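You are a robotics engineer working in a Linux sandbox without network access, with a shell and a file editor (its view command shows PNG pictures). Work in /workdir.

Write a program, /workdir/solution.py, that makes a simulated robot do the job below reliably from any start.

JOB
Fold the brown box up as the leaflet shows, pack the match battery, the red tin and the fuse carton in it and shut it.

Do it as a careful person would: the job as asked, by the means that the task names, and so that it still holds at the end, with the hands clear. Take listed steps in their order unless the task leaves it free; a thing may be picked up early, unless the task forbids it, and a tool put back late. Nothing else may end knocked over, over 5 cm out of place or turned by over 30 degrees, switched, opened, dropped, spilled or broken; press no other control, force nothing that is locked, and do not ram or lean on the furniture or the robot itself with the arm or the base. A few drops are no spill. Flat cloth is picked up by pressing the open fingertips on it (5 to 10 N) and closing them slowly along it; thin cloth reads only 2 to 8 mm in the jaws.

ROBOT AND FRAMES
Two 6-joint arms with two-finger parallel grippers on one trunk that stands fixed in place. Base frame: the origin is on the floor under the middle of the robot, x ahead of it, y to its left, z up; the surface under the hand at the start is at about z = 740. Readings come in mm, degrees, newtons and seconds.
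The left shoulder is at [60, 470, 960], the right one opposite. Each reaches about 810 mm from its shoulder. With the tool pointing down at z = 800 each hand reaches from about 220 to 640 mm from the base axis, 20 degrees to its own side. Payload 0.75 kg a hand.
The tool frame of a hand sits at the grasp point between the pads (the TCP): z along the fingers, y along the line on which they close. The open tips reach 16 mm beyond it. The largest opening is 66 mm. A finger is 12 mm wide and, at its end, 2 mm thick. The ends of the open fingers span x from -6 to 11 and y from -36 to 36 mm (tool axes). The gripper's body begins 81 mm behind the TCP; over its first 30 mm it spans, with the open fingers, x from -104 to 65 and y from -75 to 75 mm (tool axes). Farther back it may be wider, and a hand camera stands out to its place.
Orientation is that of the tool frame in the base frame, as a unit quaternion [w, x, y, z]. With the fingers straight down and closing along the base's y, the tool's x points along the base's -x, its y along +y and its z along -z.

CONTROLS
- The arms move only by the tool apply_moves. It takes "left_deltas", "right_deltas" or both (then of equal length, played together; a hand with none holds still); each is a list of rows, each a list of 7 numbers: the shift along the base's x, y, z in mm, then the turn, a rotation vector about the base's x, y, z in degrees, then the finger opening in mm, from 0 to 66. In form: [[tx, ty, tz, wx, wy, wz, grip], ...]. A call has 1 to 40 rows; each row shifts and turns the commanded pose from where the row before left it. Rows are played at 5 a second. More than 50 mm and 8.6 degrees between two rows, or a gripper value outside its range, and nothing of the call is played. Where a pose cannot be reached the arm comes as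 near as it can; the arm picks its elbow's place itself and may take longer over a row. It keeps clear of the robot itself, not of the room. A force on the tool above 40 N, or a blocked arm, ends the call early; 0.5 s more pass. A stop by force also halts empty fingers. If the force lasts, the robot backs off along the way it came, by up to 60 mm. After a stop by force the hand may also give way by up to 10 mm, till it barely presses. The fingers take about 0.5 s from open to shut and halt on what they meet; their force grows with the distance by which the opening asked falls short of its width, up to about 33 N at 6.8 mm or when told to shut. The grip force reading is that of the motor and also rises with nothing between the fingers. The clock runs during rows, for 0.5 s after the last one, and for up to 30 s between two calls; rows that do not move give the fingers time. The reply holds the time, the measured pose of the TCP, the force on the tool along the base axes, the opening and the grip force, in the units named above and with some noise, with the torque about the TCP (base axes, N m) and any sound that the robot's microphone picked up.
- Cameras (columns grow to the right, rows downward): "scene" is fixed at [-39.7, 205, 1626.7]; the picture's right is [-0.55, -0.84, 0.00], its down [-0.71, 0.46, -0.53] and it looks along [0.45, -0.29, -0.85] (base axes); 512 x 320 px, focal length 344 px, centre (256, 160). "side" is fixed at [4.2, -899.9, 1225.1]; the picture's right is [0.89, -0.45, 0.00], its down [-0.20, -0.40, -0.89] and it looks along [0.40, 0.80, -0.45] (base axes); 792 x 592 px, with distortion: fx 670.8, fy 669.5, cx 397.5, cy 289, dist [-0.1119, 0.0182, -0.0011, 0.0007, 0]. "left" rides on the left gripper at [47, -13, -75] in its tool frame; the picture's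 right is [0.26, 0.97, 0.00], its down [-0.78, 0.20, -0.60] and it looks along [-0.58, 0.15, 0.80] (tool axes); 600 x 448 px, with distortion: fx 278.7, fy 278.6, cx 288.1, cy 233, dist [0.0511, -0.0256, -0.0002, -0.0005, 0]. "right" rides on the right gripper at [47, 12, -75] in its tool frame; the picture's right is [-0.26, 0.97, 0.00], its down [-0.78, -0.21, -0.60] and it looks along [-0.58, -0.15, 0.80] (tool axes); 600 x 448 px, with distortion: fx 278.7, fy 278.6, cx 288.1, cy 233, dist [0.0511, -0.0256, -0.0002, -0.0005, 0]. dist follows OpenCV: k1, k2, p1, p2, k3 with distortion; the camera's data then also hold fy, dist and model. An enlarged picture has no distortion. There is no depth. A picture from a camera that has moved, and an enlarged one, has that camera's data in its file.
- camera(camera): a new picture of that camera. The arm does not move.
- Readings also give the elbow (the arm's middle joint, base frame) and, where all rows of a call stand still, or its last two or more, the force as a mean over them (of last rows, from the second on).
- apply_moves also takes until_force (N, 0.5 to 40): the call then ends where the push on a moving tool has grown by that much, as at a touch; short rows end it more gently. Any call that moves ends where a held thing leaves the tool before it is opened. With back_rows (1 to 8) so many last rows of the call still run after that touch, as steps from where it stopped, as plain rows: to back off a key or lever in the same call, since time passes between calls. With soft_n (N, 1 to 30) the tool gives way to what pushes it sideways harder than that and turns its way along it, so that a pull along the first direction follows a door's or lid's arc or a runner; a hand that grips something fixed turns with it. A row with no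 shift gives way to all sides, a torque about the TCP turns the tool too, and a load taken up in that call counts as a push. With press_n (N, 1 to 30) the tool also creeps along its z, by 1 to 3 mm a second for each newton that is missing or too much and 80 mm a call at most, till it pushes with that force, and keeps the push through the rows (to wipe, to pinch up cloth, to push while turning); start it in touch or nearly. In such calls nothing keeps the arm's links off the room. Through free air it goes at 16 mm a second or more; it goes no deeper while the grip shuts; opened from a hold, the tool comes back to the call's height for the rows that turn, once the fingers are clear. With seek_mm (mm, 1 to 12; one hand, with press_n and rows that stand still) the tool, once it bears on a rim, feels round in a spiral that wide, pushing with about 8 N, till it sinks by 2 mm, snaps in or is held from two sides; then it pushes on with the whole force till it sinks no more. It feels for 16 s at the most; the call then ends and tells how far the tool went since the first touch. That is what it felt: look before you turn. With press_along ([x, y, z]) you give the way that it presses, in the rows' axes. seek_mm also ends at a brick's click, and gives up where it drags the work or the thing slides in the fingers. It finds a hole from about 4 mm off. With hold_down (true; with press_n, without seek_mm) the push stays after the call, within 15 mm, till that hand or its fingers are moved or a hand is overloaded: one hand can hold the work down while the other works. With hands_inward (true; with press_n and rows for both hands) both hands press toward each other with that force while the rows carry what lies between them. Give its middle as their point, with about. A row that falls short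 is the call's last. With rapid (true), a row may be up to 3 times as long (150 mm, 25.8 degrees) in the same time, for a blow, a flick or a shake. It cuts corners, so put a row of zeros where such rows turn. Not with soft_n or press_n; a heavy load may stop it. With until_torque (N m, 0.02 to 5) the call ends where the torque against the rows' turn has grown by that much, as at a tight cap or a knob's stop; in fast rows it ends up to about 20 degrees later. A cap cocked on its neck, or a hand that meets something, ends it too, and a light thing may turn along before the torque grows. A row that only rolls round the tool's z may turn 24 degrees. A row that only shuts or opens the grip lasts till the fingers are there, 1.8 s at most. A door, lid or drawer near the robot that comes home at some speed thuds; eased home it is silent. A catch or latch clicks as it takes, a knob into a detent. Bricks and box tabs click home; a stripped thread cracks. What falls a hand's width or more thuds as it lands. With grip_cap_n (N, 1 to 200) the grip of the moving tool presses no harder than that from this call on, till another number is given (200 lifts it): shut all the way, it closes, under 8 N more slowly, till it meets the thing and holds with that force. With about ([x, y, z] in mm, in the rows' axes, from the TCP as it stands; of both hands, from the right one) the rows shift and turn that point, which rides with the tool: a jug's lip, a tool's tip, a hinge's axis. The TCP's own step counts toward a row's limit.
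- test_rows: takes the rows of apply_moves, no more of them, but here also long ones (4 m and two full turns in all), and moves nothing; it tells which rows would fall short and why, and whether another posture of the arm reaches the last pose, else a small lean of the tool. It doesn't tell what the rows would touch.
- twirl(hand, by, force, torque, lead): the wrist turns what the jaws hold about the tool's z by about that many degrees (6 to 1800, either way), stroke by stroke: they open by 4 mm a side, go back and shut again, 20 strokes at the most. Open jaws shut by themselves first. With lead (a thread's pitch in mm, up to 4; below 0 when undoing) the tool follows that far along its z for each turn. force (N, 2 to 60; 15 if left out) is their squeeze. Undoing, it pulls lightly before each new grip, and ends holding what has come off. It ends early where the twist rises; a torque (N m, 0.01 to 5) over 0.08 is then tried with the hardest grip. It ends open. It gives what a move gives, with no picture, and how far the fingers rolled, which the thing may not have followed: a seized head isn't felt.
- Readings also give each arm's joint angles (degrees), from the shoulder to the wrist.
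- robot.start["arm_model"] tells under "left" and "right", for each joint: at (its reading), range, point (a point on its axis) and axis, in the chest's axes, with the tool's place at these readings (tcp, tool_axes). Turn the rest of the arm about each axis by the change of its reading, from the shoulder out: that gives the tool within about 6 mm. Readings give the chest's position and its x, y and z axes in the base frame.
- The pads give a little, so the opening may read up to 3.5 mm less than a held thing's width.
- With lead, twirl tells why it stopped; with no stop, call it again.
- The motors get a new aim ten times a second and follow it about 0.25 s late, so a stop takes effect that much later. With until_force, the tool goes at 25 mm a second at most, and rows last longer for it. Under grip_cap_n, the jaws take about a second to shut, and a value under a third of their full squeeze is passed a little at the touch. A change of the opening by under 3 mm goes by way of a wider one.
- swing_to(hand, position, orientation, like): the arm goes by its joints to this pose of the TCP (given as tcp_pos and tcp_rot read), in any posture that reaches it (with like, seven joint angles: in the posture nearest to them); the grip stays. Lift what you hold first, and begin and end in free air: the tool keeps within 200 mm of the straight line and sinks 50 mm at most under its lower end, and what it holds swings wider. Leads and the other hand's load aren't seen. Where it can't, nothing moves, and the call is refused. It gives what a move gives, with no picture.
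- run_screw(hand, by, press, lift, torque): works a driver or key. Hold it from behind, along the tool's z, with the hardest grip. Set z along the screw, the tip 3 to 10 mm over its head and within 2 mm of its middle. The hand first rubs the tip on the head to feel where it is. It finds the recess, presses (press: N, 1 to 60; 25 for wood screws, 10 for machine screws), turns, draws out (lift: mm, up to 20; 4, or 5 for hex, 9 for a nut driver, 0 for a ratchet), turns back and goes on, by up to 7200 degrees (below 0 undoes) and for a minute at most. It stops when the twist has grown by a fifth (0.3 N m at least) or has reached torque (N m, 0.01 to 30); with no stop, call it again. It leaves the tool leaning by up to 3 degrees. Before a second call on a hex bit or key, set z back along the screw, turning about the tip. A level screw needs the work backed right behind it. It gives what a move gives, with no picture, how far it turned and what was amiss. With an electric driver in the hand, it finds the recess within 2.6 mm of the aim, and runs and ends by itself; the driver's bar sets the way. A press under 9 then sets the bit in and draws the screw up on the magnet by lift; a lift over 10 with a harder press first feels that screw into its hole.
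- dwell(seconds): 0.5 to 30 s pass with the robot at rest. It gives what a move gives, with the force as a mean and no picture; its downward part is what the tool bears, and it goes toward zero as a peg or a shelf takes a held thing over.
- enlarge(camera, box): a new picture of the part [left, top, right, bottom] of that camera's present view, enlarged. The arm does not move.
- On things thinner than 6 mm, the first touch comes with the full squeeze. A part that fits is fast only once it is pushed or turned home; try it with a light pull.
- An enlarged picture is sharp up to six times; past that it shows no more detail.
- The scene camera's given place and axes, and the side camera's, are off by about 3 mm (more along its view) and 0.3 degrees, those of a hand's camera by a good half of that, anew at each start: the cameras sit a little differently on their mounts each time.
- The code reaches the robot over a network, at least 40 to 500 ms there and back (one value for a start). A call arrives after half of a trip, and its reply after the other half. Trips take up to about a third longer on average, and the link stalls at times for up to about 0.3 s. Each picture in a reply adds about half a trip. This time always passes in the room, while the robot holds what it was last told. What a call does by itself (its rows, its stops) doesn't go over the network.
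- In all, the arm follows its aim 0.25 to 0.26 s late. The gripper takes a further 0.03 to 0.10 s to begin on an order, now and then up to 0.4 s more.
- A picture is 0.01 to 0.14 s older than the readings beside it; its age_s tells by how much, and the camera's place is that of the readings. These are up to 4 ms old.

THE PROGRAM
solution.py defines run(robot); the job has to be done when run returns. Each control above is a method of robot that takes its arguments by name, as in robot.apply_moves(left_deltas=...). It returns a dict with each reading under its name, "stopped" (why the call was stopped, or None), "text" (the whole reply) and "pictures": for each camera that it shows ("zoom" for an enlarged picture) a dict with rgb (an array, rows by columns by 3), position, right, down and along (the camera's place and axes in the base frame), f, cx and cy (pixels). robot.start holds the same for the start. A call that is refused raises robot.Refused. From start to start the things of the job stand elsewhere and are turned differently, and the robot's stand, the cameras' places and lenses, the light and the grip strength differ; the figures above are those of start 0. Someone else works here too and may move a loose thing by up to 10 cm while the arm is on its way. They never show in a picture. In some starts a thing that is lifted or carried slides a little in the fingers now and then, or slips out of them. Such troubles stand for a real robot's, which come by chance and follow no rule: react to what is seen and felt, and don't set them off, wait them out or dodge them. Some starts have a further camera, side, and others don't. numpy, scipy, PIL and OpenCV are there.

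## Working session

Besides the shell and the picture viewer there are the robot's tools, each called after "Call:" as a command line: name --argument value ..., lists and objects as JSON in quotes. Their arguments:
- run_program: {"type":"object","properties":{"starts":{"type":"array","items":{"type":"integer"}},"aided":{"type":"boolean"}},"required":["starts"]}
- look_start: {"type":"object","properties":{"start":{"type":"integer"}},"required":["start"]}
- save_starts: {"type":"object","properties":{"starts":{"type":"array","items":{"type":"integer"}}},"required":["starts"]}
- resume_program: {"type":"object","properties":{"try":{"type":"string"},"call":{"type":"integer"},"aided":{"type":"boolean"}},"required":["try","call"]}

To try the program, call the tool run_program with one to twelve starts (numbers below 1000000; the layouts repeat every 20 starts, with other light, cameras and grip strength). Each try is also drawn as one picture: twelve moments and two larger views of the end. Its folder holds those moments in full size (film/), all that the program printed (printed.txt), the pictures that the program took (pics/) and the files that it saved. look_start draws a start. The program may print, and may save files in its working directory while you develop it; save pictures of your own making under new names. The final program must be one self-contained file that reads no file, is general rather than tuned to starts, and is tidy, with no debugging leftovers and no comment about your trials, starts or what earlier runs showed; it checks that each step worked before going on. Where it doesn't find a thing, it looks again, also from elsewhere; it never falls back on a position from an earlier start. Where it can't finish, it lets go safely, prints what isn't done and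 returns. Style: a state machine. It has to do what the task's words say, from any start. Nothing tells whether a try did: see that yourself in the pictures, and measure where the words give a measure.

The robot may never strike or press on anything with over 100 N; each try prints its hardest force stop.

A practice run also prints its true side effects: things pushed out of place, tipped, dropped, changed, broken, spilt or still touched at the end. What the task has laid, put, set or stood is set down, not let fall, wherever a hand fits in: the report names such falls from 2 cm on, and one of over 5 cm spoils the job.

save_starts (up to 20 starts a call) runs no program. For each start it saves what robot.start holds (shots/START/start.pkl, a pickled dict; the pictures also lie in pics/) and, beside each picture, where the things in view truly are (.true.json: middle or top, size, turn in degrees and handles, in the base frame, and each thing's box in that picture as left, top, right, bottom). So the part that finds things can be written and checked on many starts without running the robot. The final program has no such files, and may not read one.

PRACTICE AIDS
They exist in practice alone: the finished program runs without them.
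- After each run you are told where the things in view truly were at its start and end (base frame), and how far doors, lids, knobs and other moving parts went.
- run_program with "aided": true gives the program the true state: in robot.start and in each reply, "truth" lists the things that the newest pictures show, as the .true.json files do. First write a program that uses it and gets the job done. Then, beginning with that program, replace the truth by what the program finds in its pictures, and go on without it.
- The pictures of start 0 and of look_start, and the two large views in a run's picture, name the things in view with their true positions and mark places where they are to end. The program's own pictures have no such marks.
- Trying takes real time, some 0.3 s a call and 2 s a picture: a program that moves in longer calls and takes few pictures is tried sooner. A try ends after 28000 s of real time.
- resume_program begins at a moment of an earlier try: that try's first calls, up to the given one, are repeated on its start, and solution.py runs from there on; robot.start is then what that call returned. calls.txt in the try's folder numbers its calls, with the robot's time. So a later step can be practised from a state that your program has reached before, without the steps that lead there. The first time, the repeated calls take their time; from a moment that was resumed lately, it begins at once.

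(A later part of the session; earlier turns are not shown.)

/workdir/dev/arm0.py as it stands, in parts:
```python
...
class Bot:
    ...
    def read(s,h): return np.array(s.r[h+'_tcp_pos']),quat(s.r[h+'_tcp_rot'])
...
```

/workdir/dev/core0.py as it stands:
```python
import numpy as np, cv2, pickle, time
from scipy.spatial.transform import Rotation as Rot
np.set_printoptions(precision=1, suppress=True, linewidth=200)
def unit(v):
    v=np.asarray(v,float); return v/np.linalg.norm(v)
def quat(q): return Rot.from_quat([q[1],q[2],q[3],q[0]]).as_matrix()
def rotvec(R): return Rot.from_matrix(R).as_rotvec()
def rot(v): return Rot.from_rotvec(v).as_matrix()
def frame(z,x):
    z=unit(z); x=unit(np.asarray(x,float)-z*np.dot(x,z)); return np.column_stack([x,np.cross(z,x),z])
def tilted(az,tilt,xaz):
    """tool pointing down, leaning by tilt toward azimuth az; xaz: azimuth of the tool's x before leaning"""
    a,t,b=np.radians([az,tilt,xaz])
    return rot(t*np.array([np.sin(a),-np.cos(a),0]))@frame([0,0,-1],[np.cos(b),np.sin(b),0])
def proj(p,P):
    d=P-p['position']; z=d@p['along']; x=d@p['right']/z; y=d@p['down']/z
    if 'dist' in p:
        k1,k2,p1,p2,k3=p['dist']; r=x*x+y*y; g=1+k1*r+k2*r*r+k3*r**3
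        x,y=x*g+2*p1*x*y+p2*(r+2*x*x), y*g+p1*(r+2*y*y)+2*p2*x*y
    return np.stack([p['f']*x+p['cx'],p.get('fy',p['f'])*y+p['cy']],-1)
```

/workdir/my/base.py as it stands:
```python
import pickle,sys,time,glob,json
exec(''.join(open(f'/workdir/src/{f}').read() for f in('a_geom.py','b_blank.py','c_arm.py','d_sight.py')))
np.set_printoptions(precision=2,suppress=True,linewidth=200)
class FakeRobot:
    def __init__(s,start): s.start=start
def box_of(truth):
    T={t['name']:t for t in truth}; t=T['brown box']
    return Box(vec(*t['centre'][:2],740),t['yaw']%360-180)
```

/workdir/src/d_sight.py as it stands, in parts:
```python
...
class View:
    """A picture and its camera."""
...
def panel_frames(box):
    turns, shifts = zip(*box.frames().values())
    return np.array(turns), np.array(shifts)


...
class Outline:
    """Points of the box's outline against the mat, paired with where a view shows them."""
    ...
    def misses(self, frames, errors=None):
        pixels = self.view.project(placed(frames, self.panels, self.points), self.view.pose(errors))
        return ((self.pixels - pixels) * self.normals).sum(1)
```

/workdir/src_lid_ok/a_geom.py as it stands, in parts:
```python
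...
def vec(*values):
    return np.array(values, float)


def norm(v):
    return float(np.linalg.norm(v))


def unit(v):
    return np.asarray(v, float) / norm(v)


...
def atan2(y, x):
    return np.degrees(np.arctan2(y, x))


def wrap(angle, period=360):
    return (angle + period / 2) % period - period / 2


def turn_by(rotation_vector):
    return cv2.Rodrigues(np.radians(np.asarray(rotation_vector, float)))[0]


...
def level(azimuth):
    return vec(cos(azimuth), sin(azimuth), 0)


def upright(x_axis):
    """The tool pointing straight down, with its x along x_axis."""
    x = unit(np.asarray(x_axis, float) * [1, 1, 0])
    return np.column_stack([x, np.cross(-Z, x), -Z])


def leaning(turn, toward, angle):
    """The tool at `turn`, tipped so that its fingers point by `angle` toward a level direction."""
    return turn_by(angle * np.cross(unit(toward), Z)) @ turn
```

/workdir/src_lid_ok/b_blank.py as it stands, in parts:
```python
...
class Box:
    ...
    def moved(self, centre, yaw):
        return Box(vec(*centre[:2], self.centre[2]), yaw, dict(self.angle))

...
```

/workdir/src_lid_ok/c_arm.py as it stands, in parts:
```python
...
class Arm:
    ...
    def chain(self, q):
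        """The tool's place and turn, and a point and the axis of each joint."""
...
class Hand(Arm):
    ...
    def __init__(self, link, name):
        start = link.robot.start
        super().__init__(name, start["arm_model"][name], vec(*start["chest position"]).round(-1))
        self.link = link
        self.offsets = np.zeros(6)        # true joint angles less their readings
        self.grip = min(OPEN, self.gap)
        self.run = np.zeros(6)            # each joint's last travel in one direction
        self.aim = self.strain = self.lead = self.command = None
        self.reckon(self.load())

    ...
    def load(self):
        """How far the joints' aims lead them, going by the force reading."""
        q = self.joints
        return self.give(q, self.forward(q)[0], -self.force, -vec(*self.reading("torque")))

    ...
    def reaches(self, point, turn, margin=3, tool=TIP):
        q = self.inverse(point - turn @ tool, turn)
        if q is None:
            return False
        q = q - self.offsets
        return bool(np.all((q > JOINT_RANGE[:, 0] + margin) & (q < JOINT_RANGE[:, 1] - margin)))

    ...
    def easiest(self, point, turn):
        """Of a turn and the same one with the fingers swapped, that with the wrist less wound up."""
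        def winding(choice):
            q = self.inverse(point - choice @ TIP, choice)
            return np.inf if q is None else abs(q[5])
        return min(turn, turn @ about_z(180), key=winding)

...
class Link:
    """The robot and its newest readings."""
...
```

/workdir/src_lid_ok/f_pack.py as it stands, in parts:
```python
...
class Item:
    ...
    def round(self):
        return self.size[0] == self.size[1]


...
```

```bash
cd /workdir; for t in 1 2 3 4 5 6 7 8; do echo "# t$t"; cat src/t$t.py; done; cat my/lay.py my/stat.py sheet.py
```

```text
# t1
def run(robot):
    link=setup(robot,15); L,R=link.left,link.right
    L.travel(vec(300,400,950),upright(-X))
    box=true_box(); slide_blank(R,box,box.at(0,-40,3),vec(340,-110,0)-box.centre*[1,1,0]); note('slid',R)
    c=raise_panel(R,'far side',-40); c.overbend(47,5); carry_box(R,true_box(),(405,-140),0); note('carried',R); c.leave()
    c=raise_panel(R,'near side'); c.overbend(47,5); carry_box(R,true_box(),(360,-140),0); note('carried',R); c.leave()
    zoom(link,true_box().at(0,0,30),w=140)
# t2
def run(robot):
    link=setup(robot,15); L,R=link.left,link.right
    link.robot.camera(camera='scene')
    c=Crease(R,true_box(),'far side',-20); c.land(75); c.stand_up(75); c.squash(141,4); c.leave()
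    for n in('far back ear','near back ear','near front ear','far front ear'):
        link.robot.camera(camera='scene'); fold_ear(R,true_box(),n,142,4)
    zoom(link,true_box().at(0,0,30),w=140)
# t3
def run(robot):
    link=setup(robot,15); L,R=link.left,link.right
    look=lambda: link.robot.camera(camera='scene')
    look(); c=Crease(R,true_box(),'near side'); R.grip=0; c.squash(165); c.leave()
    look(); c=pinch_wall(R,true_box(),'far side',-20); c.squash(160); c.leave()
    look(); c=pinch_wall(R,true_box(),'near side'); carry_box(R,true_box(),(400,-155),0); c.leave()
    zoom(link,true_box().at(0,0,30),w=140)
# t4
def run(robot):
    link=setup(robot,15); L,R=link.left,link.right
    look=lambda: link.robot.camera(camera='scene')
    look(); c=pinch_wall(R,true_box(),'near side'); carry_box(R,true_box(),(375,-225),0); c.leave()
    look(); b=true_box(); R.travel(vec(330,-350,850),upright(Y))
    pin(L,b.at(0,184,3),b.way(0,-1),42,OPEN)
    for n in('near back ear','far back ear','far front ear','near front ear'):
        twist_ear(R,b,n)
    L.bear(Goal(L.at()+4*Z,rows=2)); L.rise(830); L.travel(vec(300,250,900),upright(-Y))
    look(); c=pinch_wall(R,true_box(),'near side'); carry_box(R,true_box(),(340,-30),8); c.leave()
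    R.travel(vec(330,-300,900),upright(Y))
    zoom(link,true_box().at(0,0,30),w=140); note('end')
# t5
def run(robot):
    link=setup(robot,15); L,R=link.left,link.right; L.grip=0
    look=lambda: link.robot.camera(camera='scene')
    look(); b=true_box()
    L.push(Goal(grip=0,rows=5),grip_cap_n=8); note('light',L)
    R.push(Goal(b.at(-84,81,57)))
    for f in(36,46,56,66):
        R.bear(Goal(R.at(),force=-25*Z,rows=2)); R.push(Goal(force=-f*Z),Goal(force=-f*Z,rows=2)); note('press %d'%f,R)
    R.bear(Goal(R.at()+10*Z,rows=2)); R.rise(850); note('off',L)
    L.bear(Goal(L.at()+2*Z,grip=20,rows=2),grip_cap_n=200); note('open',L)
    L.bear(Goal(L.at(),grip=50,rows=2)); note('open',L)
# t6
def run(robot):
    link=setup(robot,15); L,R=link.left,link.right
    look=lambda: link.robot.camera(camera='scene')
    look(); b=true_box()
    R.travel(vec(350,-330,860),upright(Y))
    c=pinch_wall(L,b,'front',height=24); carry_box(L,b,(385,-10),3); c.leave(); L.travel(vec(300,250,900),upright(-Y))
    look(); c=raise_panel(R,'near wing'); c.overbend(47,.5); c.squash(163); c.leave()
    look(); c=raise_panel(R,'flap'); c.overbend(47,.5); c.leave()
    R.travel(vec(250,-400,900),upright(Y))
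    zoom(link,true_box().at(0,-150,30),w=150); note('end')
# t7
def run(robot):
    link=setup(robot,15); L,R=link.left,link.right
    look=lambda: link.robot.camera(camera='scene')
    look(); b=true_box()
    c=pinch_wall(L,b,'near side',along=-45); carry_box(L,b,(365,35),0); c.leave()
    for it in ITEMS:
        look(); b=true_box(); true_item(it,740.3); turn=next(grasps(L,it)); say(it.name,pick_up(L,it,turn),L.force)
        put_down(L,it,turn,b.at(*it.berth[:2],CARD+2.3),[b.yaw]); say(b.local(vec(*DEV[it.name]['centre'])))
    L.travel(vec(300,250,900),upright(-Y))
    zoom(link,true_box().at(0,-100,30),w=150); note('end')
# t8
SHOW=['back','lid','flap','far wing','near wing','top','far side','near side']
def run(robot):
    link=setup(robot,15); L,R=link.left,link.right; L.offsets[1]+=.33
    look=lambda: link.robot.camera(camera='scene')
    look(); lid=Lid(link,true_box()); lid.tuck()
    L.bear(Goal(L.at()+5*Z,rows=2)); L.rise(900); look(); note('L off')
    R.bear(Goal(R.at()+5*Z-8*Y,rows=2)); R.move(Goal(R.at()+50*Z-60*Y)); look(); note('R off')
    zoom(link,true_box().at(0,0,30),w=130); R.stay(5); look(); note('end')
import sys,json,glob
exec(open('dev/core0.py').read())
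ims=[]
for k in range(20):
    S=pickle.load(open(f'shots/{k}/start.pkl','rb')); p=S['pictures']['scene']
    xs=np.arange(900,50,-2.5); ys=np.arange(600,-700,-2.5); X,Y=np.meshgrid(xs,ys,indexing='ij')
    uv=proj(p,np.stack([X,Y,0*X+740],-1)).astype('f4')
    im=cv2.remap(p['rgb'][...,::-1].copy(),uv[...,0],uv[...,1],cv2.INTER_LINEAR)
    for x in range(100,900,100): cv2.line(im,(0,int((900-x)/2.5)),(520,int((900-x)/2.5)),(255,255,255) if x==500 else (90,90,90),1)
    for y in range(-600,600,200): cv2.line(im,(int((600-y)/2.5),0),(int((600-y)/2.5),340),(255,255,255) if y==0 else (90,90,90),1)
    cv2.putText(im,str(k),(4,24),0,.9,(0,0,255),2); ims.append(cv2.resize(im,None,fx=.85,fy=.85,interpolation=cv2.INTER_AREA))
    T={}
    for f in glob.glob(f'shots/{k}/pics/*.true.json'):
        d=json.load(open(f)); d=d if isinstance(d,list) else d.get('things',d)
        for t in d: T[t['name']]=t
    print(k,'side' in S['pictures'],*[f"{n[:7]}({T[n]['centre'][0]:.0f},{T[n]['centre'][1]:.0f},{T[n].get('yaw',0):.0f})" for n in('brown box','match battery','red tin','fuse carton') if n in T],[n for n in T if not n.startswith(('brown','match b','red tin','fuse c'))])
cv2.imwrite('my/a.png',np.vstack([np.hstack(ims[i:i+4]) for i in range(0,20,4)]))
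exec(open('src/a_geom.py').read()+open('src/b_blank.py').read()+open('src/c_arm.py').read()+open('src/e_fold.py').read())
class H(Hand):
    def __init__(s,name):
        s.name=name; s.sign=1 if name=='right' else -1; s.shoulder=vec(60,-470*s.sign,960); s.offsets=np.zeros(6)
R,L=H('right'),H('left')
def crease_ok(h,box,name,squash=True,along=0):
    c=Crease(h,box,name,along); qs=[]; xs=[]
    poses=[(c.line,r,c.inner(g)) for r in(-6,10,25,40,50) for g in(3,c.length)]
    if squash: poses+=[(c.line-(c.length+2)*c.out,r,c.inner(g)) for r,g in((2,66),(20,50),(42,35),(42,12))]
    for p,r,tool in poses:
        t=c.turn(r); q=h.inverse(p-t@tool,t)
        if q is None: return None
        qs.append(q); xs.append((p-t@tool)[0])
    qs=np.array(qs)
    return min((qs-JOINT_RANGE[:,0]).min(),(JOINT_RANGE[:,1]-qs).min()), qs[:,4].min(), c.line[0], qs[:,2].min()
if __name__=='__main__':
  for name,h in(('far side',R),('near side',R),('far wing',R),('near wing',R),('flap',R),('inner',R),('inner',L)):
    print(name,h.name,'  (margin/j5min/x)')
    for cx,yaw in((330,-15),(330,0),(360,-15),(360,0),(360,12),(390,-15),(390,0),(390,12)):
        row=[]
        for cy in(-270,-225,-170,-110,-50,0,50):
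            r=crease_ok(h,Box(vec(cx,cy,740),yaw),name,name not in('flap','inner'))
            row.append('      -     ' if r is None else '%3.0f/%3.0f/%3.0f '%r[:3])
        print(cx,'%3d'%yaw,*row)
import sys,glob,cv2,numpy as np,os
cv2.imwrite("my/a.png",np.zeros((8,8,3),"u1"))
run=sorted(glob.glob('runs/*'),key=os.path.getmtime)[-1] if sys.argv[1]=='last' else 'runs/'+sys.argv[1]
pats=sys.argv[2].split(','); cols=int(sys.argv[3]) if len(sys.argv)>3 else 3; w=int(sys.argv[4]) if len(sys.argv)>4 else 500
f=sorted(set(x for p in pats for x in glob.glob(f'{run}/pics/*{p}*.png')))
if len(sys.argv)>5: f=eval('f['+sys.argv[5]+']')
ims=[]
for x in f:
    i=cv2.resize(cv2.imread(x),(w,int(w*.745)),interpolation=cv2.INTER_AREA); cv2.putText(i,os.path.basename(x)[:-4],(4,14),0,.5,(255,0,0),1); ims.append(i)
while len(ims)%cols: ims.append(0*ims[0])
cv2.imwrite('my/a.png',np.vstack([np.hstack(ims[i:i+cols]) for i in range(0,len(ims),cols)]))
```

```bash
cd /workdir; python3 my/lay.py | cut -c1-200; ls runs/004_start18 runs/004_start18/pics | head -50; ls shots/0 shots/0/pics; ls dev
```

```text
0 True brown b(327,-145,159) match b(519,178,97) red tin(451,98,135) fuse ca(327,149,-114) []
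1 True brown b(462,-164,178) match b(319,148,-50) red tin(488,269,-146) fuse ca(520,76,-30) []
2 True brown b(322,-166,169) match b(558,130,-164) red tin(435,80,169) fuse ca(427,231,-15) []
3 True brown b(385,-55,163) match b(336,195,171) red tin(445,331,-166) fuse ca(617,95,-134) []
4 True brown b(363,-121,158) match b(261,126,-57) red tin(470,124,22) fuse ca(563,92,99) []
5 True brown b(286,-191,-164) match b(261,189,19) red tin(385,86,-81) fuse ca(470,131,71) []
6 True brown b(337,-123,159) match b(333,186,7) red tin(429,151,-1) fuse ca(506,171,-179) []
7 True brown b(311,-202,-174) match b(366,228,105) red tin(369,91,26) fuse ca(461,89,-163) []
8 True brown b(348,-199,160) match b(484,245,120) red tin(374,103,156) fuse ca(557,69,-101) ['leaflet']
9 True brown b(422,-148,149) match b(602,150,8) red tin(600,40,56) fuse ca(468,115,-58) []
10 True brown b(350,-61,-161) match b(272,212,-79) red tin(384,270,26) fuse ca(525,226,-41) []
11 True brown b(363,-181,-177) match b(284,152,46) red tin(423,96,8) fuse ca(409,205,145) []
12 True brown b(329,-128,164) match b(487,190,143) red tin(362,131,22) fuse ca(583,68,-135) []
13 True brown b(311,-270,-180) match b(381,145,28) red tin(346,19,-180) fuse ca(515,-48,100) ['leaflet']
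14 True brown b(288,-121,166) match b(254,297,-5) red tin(275,155,15) fuse ca(390,178,43) ['leaflet']
15 True brown b(316,-6,174) match b(346,224,-81) red tin(516,372,127) fuse ca(517,255,170) []
16 True brown b(486,-243,-180) match b(323,105,88) red tin(508,18,37) fuse ca(536,133,169) []
17 True brown b(431,-230,159) match b(319,161,-108) red tin(365,40,-36) fuse ca(468,88,-73) []
18 True brown b(356,-1,179) match b(269,285,-75) red tin(438,291,45) fuse ca(584,311,-160) []
19 True brown b(361,-204,159) match b(320,86,-1) red tin(470,134,169) fuse ca(525,46,128) []
runs/004_start18:
calls.txt
film.png
log.pkl
printed.txt
solution.py
shots/0:
pics
start.pkl

shots/0/pics:
000_left.json
000_left.png
000_left.true.json
000_right.json
000_right.png
000_right.true.json
000_scene.json
000_scene.png
000_scene.true.json
000_side.json
000_side.png
000_side.true.json
arm0.py
arm1.py
core0.py
e1.py
e10.py
e11.py
e12.py
e13.py
e14.py
e15.py
e16.py
e2.py
e3.py
e4.py
e5.py
e6.py
e7.py
e8.py
e9.py
exp.py
exp1.py
model0.py
prim.pyls: cannot access 'runs/004_start18/pics': No such file or directory
```

View /workdir/my/a.png

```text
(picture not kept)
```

```bash
cd /workdir; cat > my/b2.py <<'E'
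exec(open('my/base.py').read())
def tau(h,q):
    p,R,pt,ax=h.chain(q)
    masses=[(.8,(pt[1]+pt[2])/2,1),(.75,(pt[2]+pt[4])/2,2),(.9,p-R[:,2]*125-R[:,0]*10,5)]
    return np.array([sum(m*9.81*np.dot(np.cross((c-pt[j])/1000,[0,0,-1]),ax[j]) for m,c,k in masses if j<=k) for j in range(6)])
def adjust(misses,x,x0,sd,scale,rounds=4):
    for _ in range(rounds):
        r=misses(x); J=np.column_stack([(misses(x+1e-3*e)-r)/1e-3 for e in np.eye(len(x))])
        for _ in range(6):
            d=np.zeros(len(x)) if _==0 else d
            w=1/(1+((r+J@d)/scale)**2)/4
            H=J.T@(w[:,None]*J)+np.diag(sd**-2.)
            d=-np.linalg.solve(H,J.T@(w*r)+(x-x0)/sd**2)
        x=x+d
    return x,np.sqrt(np.diag(np.linalg.inv(H)))
for run in('004_start18','004_start15'):
    D=pickle.load(open(f'runs/{run}/log.pkl','rb')); link=Link(FakeRobot(D['start'])); box=box_of(D['start']['truth']); views=[]
    for h in(link.left,link.right): h.errors=np.zeros(12); h.prev=None
    for l in D['log']:
        link.reply={**l['reading'],**l['reply']}; h=getattr(link,l['cam']); v=View(l['reply']['pictures'][l['cam']],h); v.tau=tau(h,v.joints); v.age=l['reply']['pictures'][l['cam']]['age_s']
        v.dir=np.zeros(6) if h.prev is None else np.tanh(v.joints-h.prev); h.prev=v.joints; views.append(v)
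    true=box.centre.copy(),box.yaw
    def fit(terms,reaches):
        n=12+6*len(terms); sd=np.r_[[1.5,1,1,3,3,3],[1.5]*3,[.17]*3,[1]*(n-12)]; sd=np.r_[20,20,5,1,sd,sd]
        x=np.r_[box.centre[:2],box.yaw,0,link.left.errors,np.zeros(n-12),link.right.errors,np.zeros(n-12)]; x0=x.copy(); x0[3:]=0
        def err(x,v):
            e=x[4:4+n] if v.hand.name=='left' else x[4+n:]; o=e[:12].copy()
            for i,t in enumerate(terms): o[:6]+=e[12+6*i:18+6*i]*t(v)
            return o
        for reach in reaches:
            O=[]
            for v in views:
                keep=v.hand.errors; v.hand.errors=err(x,v); O.append(Outline(v,box,reach)); v.hand.errors=keep
            def res(x):
                f=panel_frames(box.moved(x[:2],x[2])); return np.concatenate([o.misses(f,err(x,o.view))-x[3] for o in O])
            x,s=adjust(res,x,x0,sd,max(.7,reach/5),2)
            box.centre[:2]=x[:2]; box.yaw=x[2]
            if not terms: link.left.errors=x[4:16]; link.right.errors=x[4+n:16+n]
        m=res(x); print('  n',len(m),'med %.2f rms %.2f'%(np.median(abs(m)),np.sqrt(np.mean(np.minimum(m*m,9)))),'box',x[:2]-true[0][:2],'%.2f'%(x[2]-true[1]),'bias %.2f'%x[3]); print('   L',x[4:4+n],'\n   R',x[4+n:])
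        f=panel_frames(box); print('  ',[round(float(np.median(abs(o.misses(f,err(x,o.view))-x[3]))),1) if len(o.points) else 0 for o in O])
        return O,x,err
    t=time.time(); print(run,len(views)); O,x,err=fit([],(50,40,30,20,12,8,5)); print(time.time()-t)
    print('grav'); fit([lambda v:v.tau],(10,6))
    print('dir'); fit([lambda v:v.dir],(10,6))
    print('sign'); fit([lambda v:np.tanh(v.tau/.05)],(10,6))
    print('lin'); fit([lambda v:np.radians(v.joints-[50,20,75,0,85,0])],(10,6))
E
time python3 my/b2.py
```

```text
004_start18 44
  n 3262 med 0.28 rms 0.55 box [4.45 5.49] 1.35 bias 1.77
   L [-0.17 -0.16  0.24 -2.46  0.42 -0.99 -1.    0.08 -0.31  0.05 -0.02  0.  ] 
   R [ 2.06  0.43 -0.62 -3.42 -3.26  0.73  0.2   0.48  3.07 -0.04 -0.38 -0.01]
   [0.3, 0.2, 0.2, 0.4, 0.5, 0.2, 0.2, 0.2, 0.4, 0.3, 0.2, 0.3, 0.3, 0.4, 0.3, 0.2, 0.1, 0.2, 0.4, 0.5, 0.3, 0.5, 0.4, 0.6, 0.1, 0.5, 0.1, 0.1, 0.5, 0.4, 0.2, 0.3, 0.4, 0.5, 0.3, 0.2, 0.3, 0.3, 0.2, 0.4, 0.2, 0.3, 0.1, 0.3]
3.0206003189086914
grav
  n 3265 med 0.25 rms 0.53 box [5.03 5.97] 1.32 bias 1.83
   L [-0.23 -0.16  0.4  -2.49  0.42 -1.04 -0.91 -0.01 -0.74  0.03 -0.01  0.    0.    0.01 -0.06 -0.14  0.11  0.11] 
   R [ 2.04  0.74 -0.61 -3.44 -3.21  0.74  0.53  0.45  2.13 -0.07 -0.4  -0.    0.   -0.01 -0.07 -0.3  -0.67 -0.7 ]
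   [0.4, 0.2, 0.3, 0.5, 0.4, 0.2, 0.1, 0.2, 0.3, 0.4, 0.1, 0.2, 0.2, 0.2, 0.5, 0.1, 0.1, 0.3, 0.3, 0.5, 0.2, 0.3, 0.3, 0.5, 0.3, 0.4, 0.2, 0.1, 0.5, 0.4, 0.1, 0.2, 0.3, 0.4, 0.2, 0.2, 0.3, 0.2, 0.2, 0.3, 0.2, 0.2, 0.2, 0.2]
dir
  n 3267 med 0.25 rms 0.53 box [4.32 5.26] 1.38 bias 1.55
   L [-0.13 -0.04  0.15 -2.48  0.43 -0.92 -0.99  0.14 -0.7   0.09 -0.01  0.   -0.05 -0.02 -0.    0.01  0.01 -0.01] 
   R [ 2.06  0.49 -0.63 -3.42 -3.29  0.71  0.25  0.33  2.81 -0.06 -0.37 -0.   -0.01 -0.02 -0.01 -0.01  0.02 -0.  ]
   [0.3, 0.1, 0.3, 0.4, 0.3, 0.2, 0.2, 0.2, 0.4, 0.3, 0.2, 0.4, 0.2, 0.3, 0.4, 0.1, 0.2, 0.3, 0.3, 0.4, 0.3, 0.5, 0.6, 0.4, 0.4, 0.4, 0.1, 0.2, 0.4, 0.2, 0.2, 0.3, 0.4, 0.4, 0.3, 0.3, 0.2, 0.3, 0.2, 0.4, 0.2, 0.2, 0.1, 0.2]
sign
  n 3266 med 0.26 rms 0.54 box [4.74 5.23] 1.28 bias 1.78
   L [-0.16 -0.05  0.07 -2.49  0.42 -1.01 -1.05 -0.12 -0.41  0.03 -0.01  0.01  0.   -0.05  0.07 -0.03  0.04  0.06] 
   R [ 2.03  0.23 -0.28 -3.43 -3.33  0.79  0.37  0.58  2.64 -0.04 -0.38 -0.01  0.    0.23 -0.28 -0.02 -0.06 -0.27]
   [0.3, 0.2, 0.3, 0.4, 0.4, 0.2, 0.2, 0.2, 0.3, 0.3, 0.1, 0.2, 0.1, 0.3, 0.4, 0.2, 0.2, 0.2, 0.3, 0.3, 0.3, 0.3, 0.3, 0.5, 0.2, 0.5, 0.2, 0.2, 0.5, 0.3, 0.2, 0.2, 0.3, 0.4, 0.3, 0.1, 0.3, 0.4, 0.2, 0.4, 0.2, 0.3, 0.1, 0.2]
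lin
  n 3279 med 0.24 rms 0.51 box [4.97 4.31] 1.25 bias 1.66
   L [-0.12  0.34 -0.27 -2.46  0.5  -1.04 -0.79 -0.05 -2.15  0.02 -0.03  0.01 -0.31  0.09  0.2   0.18  0.16 -0.01] 
   R [ 1.95  0.41 -0.62 -3.43 -3.16  0.73  0.2   0.31  2.72 -0.06 -0.37 -0.    0.03  0.22  0.16 -0.04  0.2   0.03]
   [0.3, 0.2, 0.4, 0.5, 0.5, 0.3, 0.3, 0.2, 0.3, 0.3, 0.2, 0.3, 0.1, 0.2, 0.3, 0.2, 0.2, 0.2, 0.2, 0.4, 0.2, 0.3, 0.3, 0.4, 0.3, 0.4, 0.1, 0.1, 0.4, 0.4, 0.2, 0.2, 0.2, 0.3, 0.2, 0.2, 0.2, 0.2, 0.2, 0.4, 0.2, 0.1, 0.2, 0.2]
004_start15 44
  n 2859 med 0.38 rms 0.81 box [-3.51  1.47] 0.82 bias 0.35
   L [-0.62 -0.86  0.66  1.24  1.89  3.15 -0.01 -0.3  -0.56 -0.32  0.27 -0.  ] 
   R [ 0.01  0.45 -0.39  0.85  0.17 -4.55 -0.02  1.42  0.17 -0.08 -0.22 -0.02]
   [0.6, 0.2, 0.5, 0.5, 0.6, 0.4, 0.3, 0.3, 0.3, 0.5, 0.4, 0.9, 0.5, 0.4, 0.2, 0.9, 0.2, 0.8, 1.7, 0.7, 0.4, 0.2, 0.3, 0.2, 0.7, 0.5, 0.8, 0.2, 0.5, 0.4, 0.3, 1.4, 0.7, 0.4, 0.3, 0.3, 0.2, 0.4, 0.2, 0.2, 0.3, 0.2, 0.5, 0.5]
3.020372152328491
grav
  n 2871 med 0.31 rms 0.75 box [-4.39 -0.38] 0.64 bias 0.24
   L [-0.41 -0.71  0.33  1.2   1.94  3.19  0.12 -0.4  -1.11 -0.32  0.26 -0.    0.    0.02  0.   -0.36 -0.04 -0.37] 
   R [-0.03 -0.69  0.42  0.84 -0.23 -4.56 -0.28  1.36  0.92 -0.08 -0.14 -0.03  0.    0.07  0.03 -0.12 -0.12  0.15]
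   [0.3, 0.2, 0.4, 0.4, 0.2, 0.4, 0.2, 0.3, 0.3, 0.3, 0.2, 1.1, 0.8, 0.7, 0.4, 0.2, 0.1, 0.5, 0.5, 0.3, 0.4, 0.1, 0.2, 0.3, 0.5, 0.3, 1.2, 0.4, 0.3, 0.3, 0.2, 1.4, 0.6, 0.4, 0.3, 0.2, 0.2, 0.4, 0.2, 0.2, 0.3, 0.2, 0.3, 0.3]
dir
  n 2861 med 0.30 rms 0.75 box [-3.81  1.16] 0.78 bias 0.41
   L [-0.56 -0.89  0.65  1.21  1.93  3.17 -0.18 -0.36 -0.34 -0.31  0.28 -0.    0.03  0.02  0.    0.01 -0.01 -0.02] 
   R [ 0.01  0.16 -0.05  0.8   0.01 -4.61 -0.14  1.41  1.   -0.08 -0.23 -0.03 -0.01  0.05 -0.02 -0.03  0.   -0.04]
   [0.3, 0.2, 0.3, 0.4, 0.2, 0.2, 0.3, 0.2, 0.2, 0.3, 0.1, 0.6, 0.7, 1.0, 0.2, 0.2, 0.2, 0.4, 1.0, 0.2, 0.2, 0.3, 0.3, 0.4, 0.3, 0.2, 1.2, 0.3, 0.4, 0.3, 0.3, 1.3, 0.4, 0.5, 0.3, 0.2, 0.1, 0.5, 0.3, 0.2, 0.3, 0.2, 0.3, 0.5]
sign
  n 2861 med 0.36 rms 0.79 box [-4.42  2.45] 0.86 bias 0.47
   L [-0.64 -0.53  0.49  1.27  1.85  3.17  0.09  0.01 -0.47 -0.3   0.24 -0.01  0.   -0.53  0.49  0.05 -0.06 -0.28] 
   R [ 0.15  0.22 -0.18  0.83  0.12 -4.52  0.28  1.59  0.31 -0.06 -0.26 -0.02  0.    0.22 -0.18 -0.05 -0.06 -0.03]
   [0.5, 0.2, 0.5, 0.3, 0.3, 0.3, 0.2, 0.3, 0.3, 0.5, 0.4, 0.7, 0.6, 0.6, 0.2, 0.8, 0.1, 0.6, 1.1, 0.6, 0.4, 0.2, 0.3, 0.3, 0.3, 0.6, 1.0, 0.2, 0.4, 0.5, 0.3, 1.5, 0.7, 0.6, 0.2, 0.3, 0.2, 0.4, 0.3, 0.2, 0.4, 0.3, 0.5, 0.5]
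lin
  n 2875 med 0.31 rms 0.73 box [-3.93 -0.58] 0.50 bias 0.46
   L [-0.44 -0.28 -0.2   1.13  2.29  3.05  1.38 -0.6  -1.38 -0.38  0.05 -0.01  0.34  0.31  0.11  0.19  0.05  0.08] 
   R [-0.11 -0.37  0.65  0.84 -0.24 -4.54 -0.19  1.26  1.62 -0.1  -0.18 -0.02  0.11  0.34 -0.08  0.07  0.   -0.02]
   [0.3, 0.2, 0.2, 0.3, 0.3, 0.3, 0.2, 0.2, 0.3, 0.3, 0.3, 1.0, 0.6, 0.8, 0.4, 0.3, 0.1, 0.2, 0.4, 0.4, 0.3, 0.3, 0.2, 0.6, 0.4, 0.3, 0.8, 0.5, 0.4, 0.3, 0.3, 1.4, 0.6, 0.3, 0.4, 0.2, 0.2, 0.5, 0.2, 0.2, 0.3, 0.5, 0.3, 0.3]
real	0m15.773s
user	0m21.218s
sys	0m0.784s
```

```bash
cd /workdir; cat > my/b3.py <<'E'
src=open('my/b2.py').read(); exec(src[:src.index('for run in')])
def pose2(self,errors=None):
    e=self.hand.errors if errors is None else errors; h=self.hand
    p,R,pt,ax=h.chain(self.joints+e[:6])
    if len(e)>12:
        p=p+e[17]*unit(pt[2]-pt[1])+e[18]*unit(pt[3]-pt[2])
        T=turn_by([e[15],e[16],0]); p=h.shoulder+T@(p-h.shoulder)+e[12:15]; R=T@R
    return p+R@(self.place+e[6:9]),R@turn_by(e[9:12])@self.axes
View.pose=pose2
for run in('004_start18','004_start15'):
    D=pickle.load(open(f'runs/{run}/log.pkl','rb')); link=Link(FakeRobot(D['start'])); box=box_of(D['start']['truth']); views=[]
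    print([t for t in D['start']['truth'] if t['name']=='brown box'], link.left.shoulder, link.right.shoulder, D['start']['chest position'],D['start']['chest axes'])
    for h in(link.left,link.right): h.errors=np.zeros(19)
    for l in D['log']:
        link.reply={**l['reading'],**l['reply']}; h=getattr(link,l['cam']); v=View(l['reply']['pictures'][l['cam']],h); views.append(v)
    true=box.centre.copy(),box.yaw
    def fit(bsd,extra,reaches):
        n=19; sd=np.r_[[1.5,1,1,3,3,3],[1.5]*3,[.17]*3,extra]; sd=np.r_[bsd,1,sd,sd]
        x=np.r_[box.centre[:2],box.yaw,0,link.left.errors,link.right.errors]; x0=np.r_[true[0][:2],true[1],np.zeros(39)]
        err=lambda x,v:x[4:4+n] if v.hand.name=='left' else x[4+n:]
        for reach in reaches:
            O=[Outline(v,box,reach) for v in views]
            def res(x):
                f=panel_frames(box.moved(x[:2],x[2])); return np.concatenate([o.misses(f,err(x,o.view))-x[3] for o in O])
            x,s=adjust(res,x,x0,sd,max(.7,reach/5),2)
            box.centre[:2]=x[:2]; box.yaw=x[2]; link.left.errors=x[4:4+n]; link.right.errors=x[4+n:]
        m=res(x); print('  n',len(m),'med %.2f rms %.2f'%(np.median(abs(m)),np.sqrt(np.mean(np.minimum(m*m,9)))),'box',x[:2]-true[0][:2],'%.2f'%(x[2]-true[1]),s[:3],'bias %.2f'%x[3]); print('   L',x[4:4+n],'\n   R',x[4+n:])
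    fit([20,20,5],[1e-3]*7,(50,40,30,20,12,8,5))
    print('fixed'); fit([.01,.01,.01],[1e-3]*7,(12,8,5))
    print('fixed+base'); fit([.01,.01,.01],[5,5,5,.5,.5,1e-3,1e-3],(12,8,5))
    print('fixed+links'); fit([.01,.01,.01],[1e-3]*5+[3,3],(12,8,5))
E
time python3 my/b3.py
```

```text
[{'name': 'brown box', 'centre': [356.0, -1.0, 741.0], 'size': [203.0, 173.0, 3.0], 'yaw': 179.0, 'tilt': 0, 'foot_top_z': [740.0, 743.0]}] [ 60. 470. 960.] [  60. -470.  960.] [0.0, -0.1, 959.8] [[1.0, -0.0002, 0.0], [0.0002, 1.0, 0.0], [0.0, 0.0, 1.0]]
  n 3262 med 0.28 rms 0.55 box [4.45 5.49] 1.35 [0.34 0.3  0.04] bias 1.77
   L [-0.17 -0.16  0.24 -2.46  0.42 -0.99 -1.    0.08 -0.31  0.05 -0.02  0.    0.   -0.   -0.   -0.   -0.    0.    0.  ] 
   R [ 2.06  0.43 -0.62 -3.42 -3.26  0.73  0.2   0.48  3.07 -0.04 -0.38 -0.01 -0.    0.    0.   -0.   -0.    0.    0.  ]
fixed
  n 3165 med 0.65 rms 1.21 box [0. 0.] 0.02 [0.01 0.01 0.01] bias 1.75
   L [ 0.64  0.39 -0.49 -2.7   0.6  -1.36 -0.34  0.4  -1.07  0.09 -0.08  0.    0.   -0.   -0.   -0.   -0.    0.    0.  ] 
   R [ 2.   -0.87  1.64 -3.22 -4.19  1.38  0.98 -0.2   2.31 -0.23 -0.41  0.01 -0.    0.   -0.    0.    0.   -0.   -0.  ]
fixed+base
  n 3259 med 0.24 rms 0.46 box [ 0. -0.] 0.00 [0.01 0.01 0.01] bias 1.57
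   L [ 1.06  0.32  0.19 -2.46  0.39 -1.07 -0.8   0.04 -1.03  0.03 -0.02  0.01  5.26  0.43 -0.28 -0.25 -0.29  0.   -0.  ] 
   R [  0.64   0.26  -0.44  -3.39  -3.34   0.67   0.39   0.28   3.41  -0.06  -0.39  -0.   -15.86   3.29   0.92  -0.18  -0.    -0.    -0.  ]
fixed+links
  n 3185 med 0.58 rms 1.16 box [ 0. -0.] 0.02 [0.01 0.01 0.01] bias 1.69
   L [ 0.66  0.22 -0.07 -2.66  0.52 -1.28 -0.26 -0.18  0.17 -0.03 -0.14  0.01  0.   -0.    0.   -0.   -0.    2.78  1.03] 
   R [ 2.05 -0.74  1.54 -3.26 -4.45  1.53  0.56  0.86  3.13 -0.08 -0.33 -0.01 -0.    0.    0.    0.    0.   -0.44 -2.67]
[{'name': 'brown box', 'centre': [316.0, -6.0, 741.0], 'size': [203.0, 173.0, 3.0], 'yaw': 174.0, 'tilt': 0, 'foot_top_z': [740.0, 743.0]}] [ 60. 470. 960.] [  60. -470.  960.] [0.1, -0.1, 960.1] [[1.0, 0.0, 0.0], [0.0, 1.0, 0.0], [0.0, 0.0, 1.0]]
  n 2859 med 0.38 rms 0.81 box [-3.51  1.47] 0.82 [0.46 0.39 0.05] bias 0.35
   L [-0.62 -0.86  0.66  1.24  1.89  3.15 -0.01 -0.3  -0.56 -0.32  0.27 -0.    0.    0.   -0.   -0.    0.   -0.   -0.  ] 
   R [ 0.01  0.45 -0.39  0.85  0.17 -4.55 -0.02  1.42  0.17 -0.08 -0.22 -0.02 -0.   -0.    0.   -0.   -0.   -0.   -0.  ]
fixed
  n 2855 med 0.48 rms 1.05 box [-0. -0.] 0.01 [0.01 0.01 0.01] bias 0.57
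   L [-0.63  0.19 -0.77  0.95  2.39  2.65  1.62 -0.32 -2.07 -0.39  0.02 -0.01  0.    0.   -0.    0.    0.    0.   -0.  ] 
   R [-0.47  0.15 -0.11  0.93  0.05 -4.4   0.19  1.46  1.44 -0.07 -0.27 -0.02 -0.   -0.    0.   -0.   -0.   -0.   -0.  ]
fixed+base
  n 2873 med 0.27 rms 0.63 box [-0. -0.] 0.00 [0.01 0.01 0.01] bias 0.33
   L [ 0.14  0.21 -0.64  1.08  2.4   2.99  0.6   0.55 -2.47 -0.13  0.21 -0.01  9.37  6.1  -1.62 -0.51  0.34 -0.    0.  ] 
   R [-0.59  0.57 -0.22  0.89 -0.08 -4.48  0.24  1.44  1.95 -0.1  -0.23 -0.03 -3.37  0.76  0.86  0.04 -0.45  0.   -0.  ]
fixed+links
  n 2846 med 0.43 rms 1.02 box [-0. -0.] 0.01 [0.01 0.01 0.01] bias 0.50
   L [-0.6   0.24 -0.79  0.92  2.35  2.71  1.51 -0.52 -2.01 -0.41  0.04 -0.01  0.    0.   -0.    0.    0.    0.27 -0.4 ] 
   R [-0.44  0.19 -0.13  0.88 -0.08 -4.4   0.17  1.59  2.17 -0.04 -0.26 -0.03 -0.    0.    0.    0.   -0.    0.04 -1.35]
real	0m21.051s
user	0m27.285s
sys	0m0.440s
```

```bash
cd /workdir; cat > my/v1.py <<'E'
exec(open('my/base.py').read())
D=pickle.load(open(f'runs/004_start18/log.pkl','rb'))
ims=[l['reply']['pictures'][l['cam']]['rgb'][...,::-1] for l in D['log']]
print([ (l['cam'][0],round(l['reading'][l['cam']+'_finger_gap'])) for l in D['log']])
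ims=[cv2.resize(i,(400,299),interpolation=cv2.INTER_AREA) for i in ims[::4]]+[np.zeros((299,400,3),'u1')]
cv2.imwrite('my/a.png',np.vstack([np.hstack(ims[i:i+4]) for i in range(0,12,4)]))
E
python3 my/v1.py
```

```text
[('r', 66), ('r', 66), ('r', 66), ('r', 66), ('r', 66), ('r', 66), ('r', 66), ('r', 66), ('r', 66), ('r', 66), ('r', 66), ('r', 66), ('r', 66), ('r', 66), ('r', 66), ('r', 66), ('r', 66), ('r', 66), ('r', 66), ('r', 66), ('r', 66), ('r', 66), ('l', 66), ('l', 66), ('l', 66), ('l', 66), ('l', 66), ('l', 66), ('l', 66), ('l', 66), ('l', 66), ('l', 66), ('l', 66), ('l', 66), ('l', 66), ('l', 66), ('l', 66), ('l', 66), ('l', 66), ('l', 66), ('l', 66), ('l', 66), ('l', 66), ('l', 66)]
```

View /workdir/my/a.png

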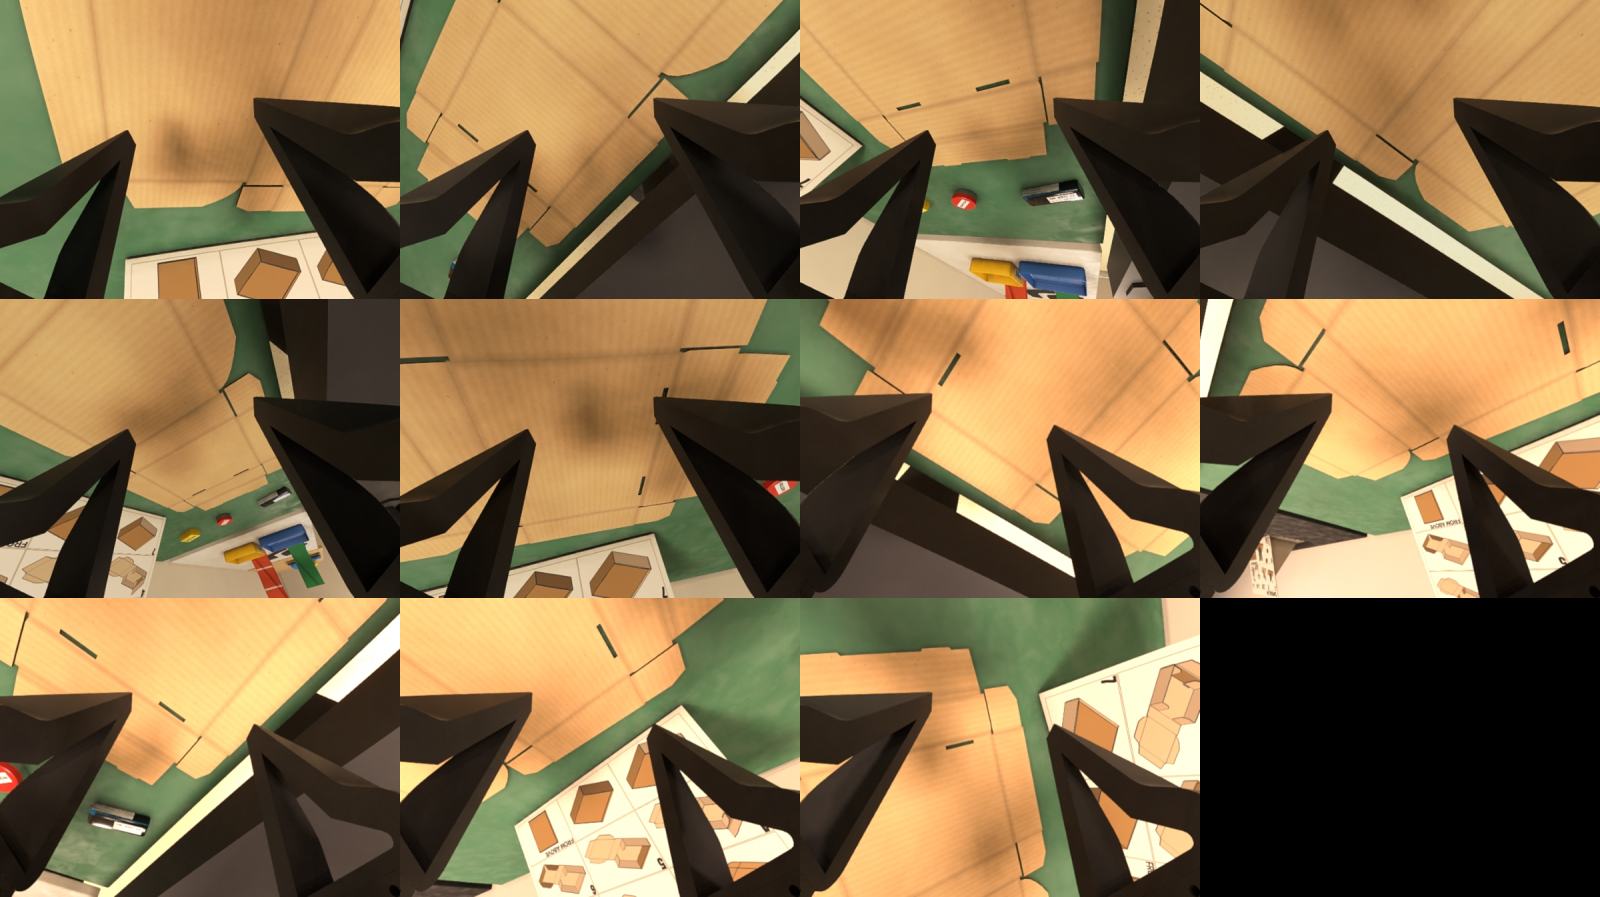

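```bash
cd /workdir; cat > my/v2.py <<'E'
exec(open('my/base.py').read())
tiles=[]
for k in range(20):
    S=pickle.load(open(f'shots/{k}/start.pkl','rb')); row=[]
    for n in('match battery','red tin','fuse carton'):
        best=None
        for cam in('left','right','side','scene'):
            try: d=json.load(open(f'shots/{k}/pics/000_{cam}.true.json'))
            except Exception: continue
            d=d if isinstance(d,list) else d.get('things',d)
            for t in d:
                if t['name']==n and best is None: best=(cam,t)
        if best is None: row.append(np.zeros((120,120,3),'u1')); continue
        cam,t=best; b=[v for kk,v in t.items() if 'box' in kk or 'px' in kk][0]; im=S['pictures'][cam]['rgb']
        c=((b[0]+b[2])/2,(b[1]+b[3])/2); w=max(b[2]-b[0],b[3]-b[1])*1.5
        p=cv2.resize(cv2.getRectSubPix(im,(int(w),int(w)),c),(120,120),interpolation=cv2.INTER_CUBIC)[...,::-1].copy(); cv2.putText(p,f'{k}{cam[:2]}',(2,12),0,.45,(255,255,255),1); row.append(p)
    tiles.append(np.hstack(row))
cv2.imwrite('my/a.png',np.vstack([np.hstack(tiles[i:i+4]) for i in range(0,20,4)]))
print(t)
E
python3 my/v2.py
cat > my/g1.py <<'E'
exec(open('my/base.py').read())
link=Link(FakeRobot(pickle.load(open('shots/0/start.pkl','rb')))); h=link.left
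for k in range(20):
    T={}
    for f in glob.glob(f'shots/{k}/pics/*.true.json'):
        d=json.load(open(f)); d=d if isinstance(d,list) else d.get('things',d)
        for t in d: T[t['name']]=t
    out=[]
    for n in('match battery','red tin','fuse carton'):
        t=T[n]; p=vec(*t['centre'][:2],744); away=atan2(*(p-h.shoulder)[1::-1]); yaw=away if 'tin' in n else t['yaw']+(90 if 'batt' in n else 0)
        yaw=away+wrap(yaw-away,180); best=None
        for pitch in range(0,50,4):
            turn=h.easiest(p,leaning(upright(level(yaw)),level(yaw),pitch))
            if h.reaches(p,turn,3) and h.reaches(p+40*Z,turn,3): best=pitch;break
        out.append(f'{n[-3:]} d{norm((p-h.shoulder)[:2]):.0f} rel{yaw-away:.0f} pitch {best}')
    if any('pitch 0' not in o for o in out): print(k,[o for o in out if 'pitch 0' not in o])
E
python3 my/g1.py
```

```text
1 ['ton d606 rel11 pitch 8']
2 ['ery d603 rel-40 pitch 8']
3 ['ton d671 rel80 pitch None']
4 ['ton d629 rel-44 pitch 20']
8 ['ton d639 rel-62 pitch None']
9 ['ery d629 rel-51 pitch 24', 'tin d690 rel0 pitch 32']
12 ['ton d660 rel83 pitch None']
13 ['ton d689 rel-31 pitch 44']
16 ['tin d636 rel0 pitch 16']
19 ['ton d629 rel-10 pitch 12']Traceback (most recent call last):
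  File "/workdir/my/v2.py", line 14, in <module>
    cam,t=best; b=[v for kk,v in t.items() if 'box' in kk or 'px' in kk][0]; im=S['pictures'][cam]['rgb']
                  ~~~~~~~~~~~~~~~~~~~~~~~~~~~~~~~~~~~~~~~~~~~~~~~~~~~~~~^^^
IndexError: list index out of range
```

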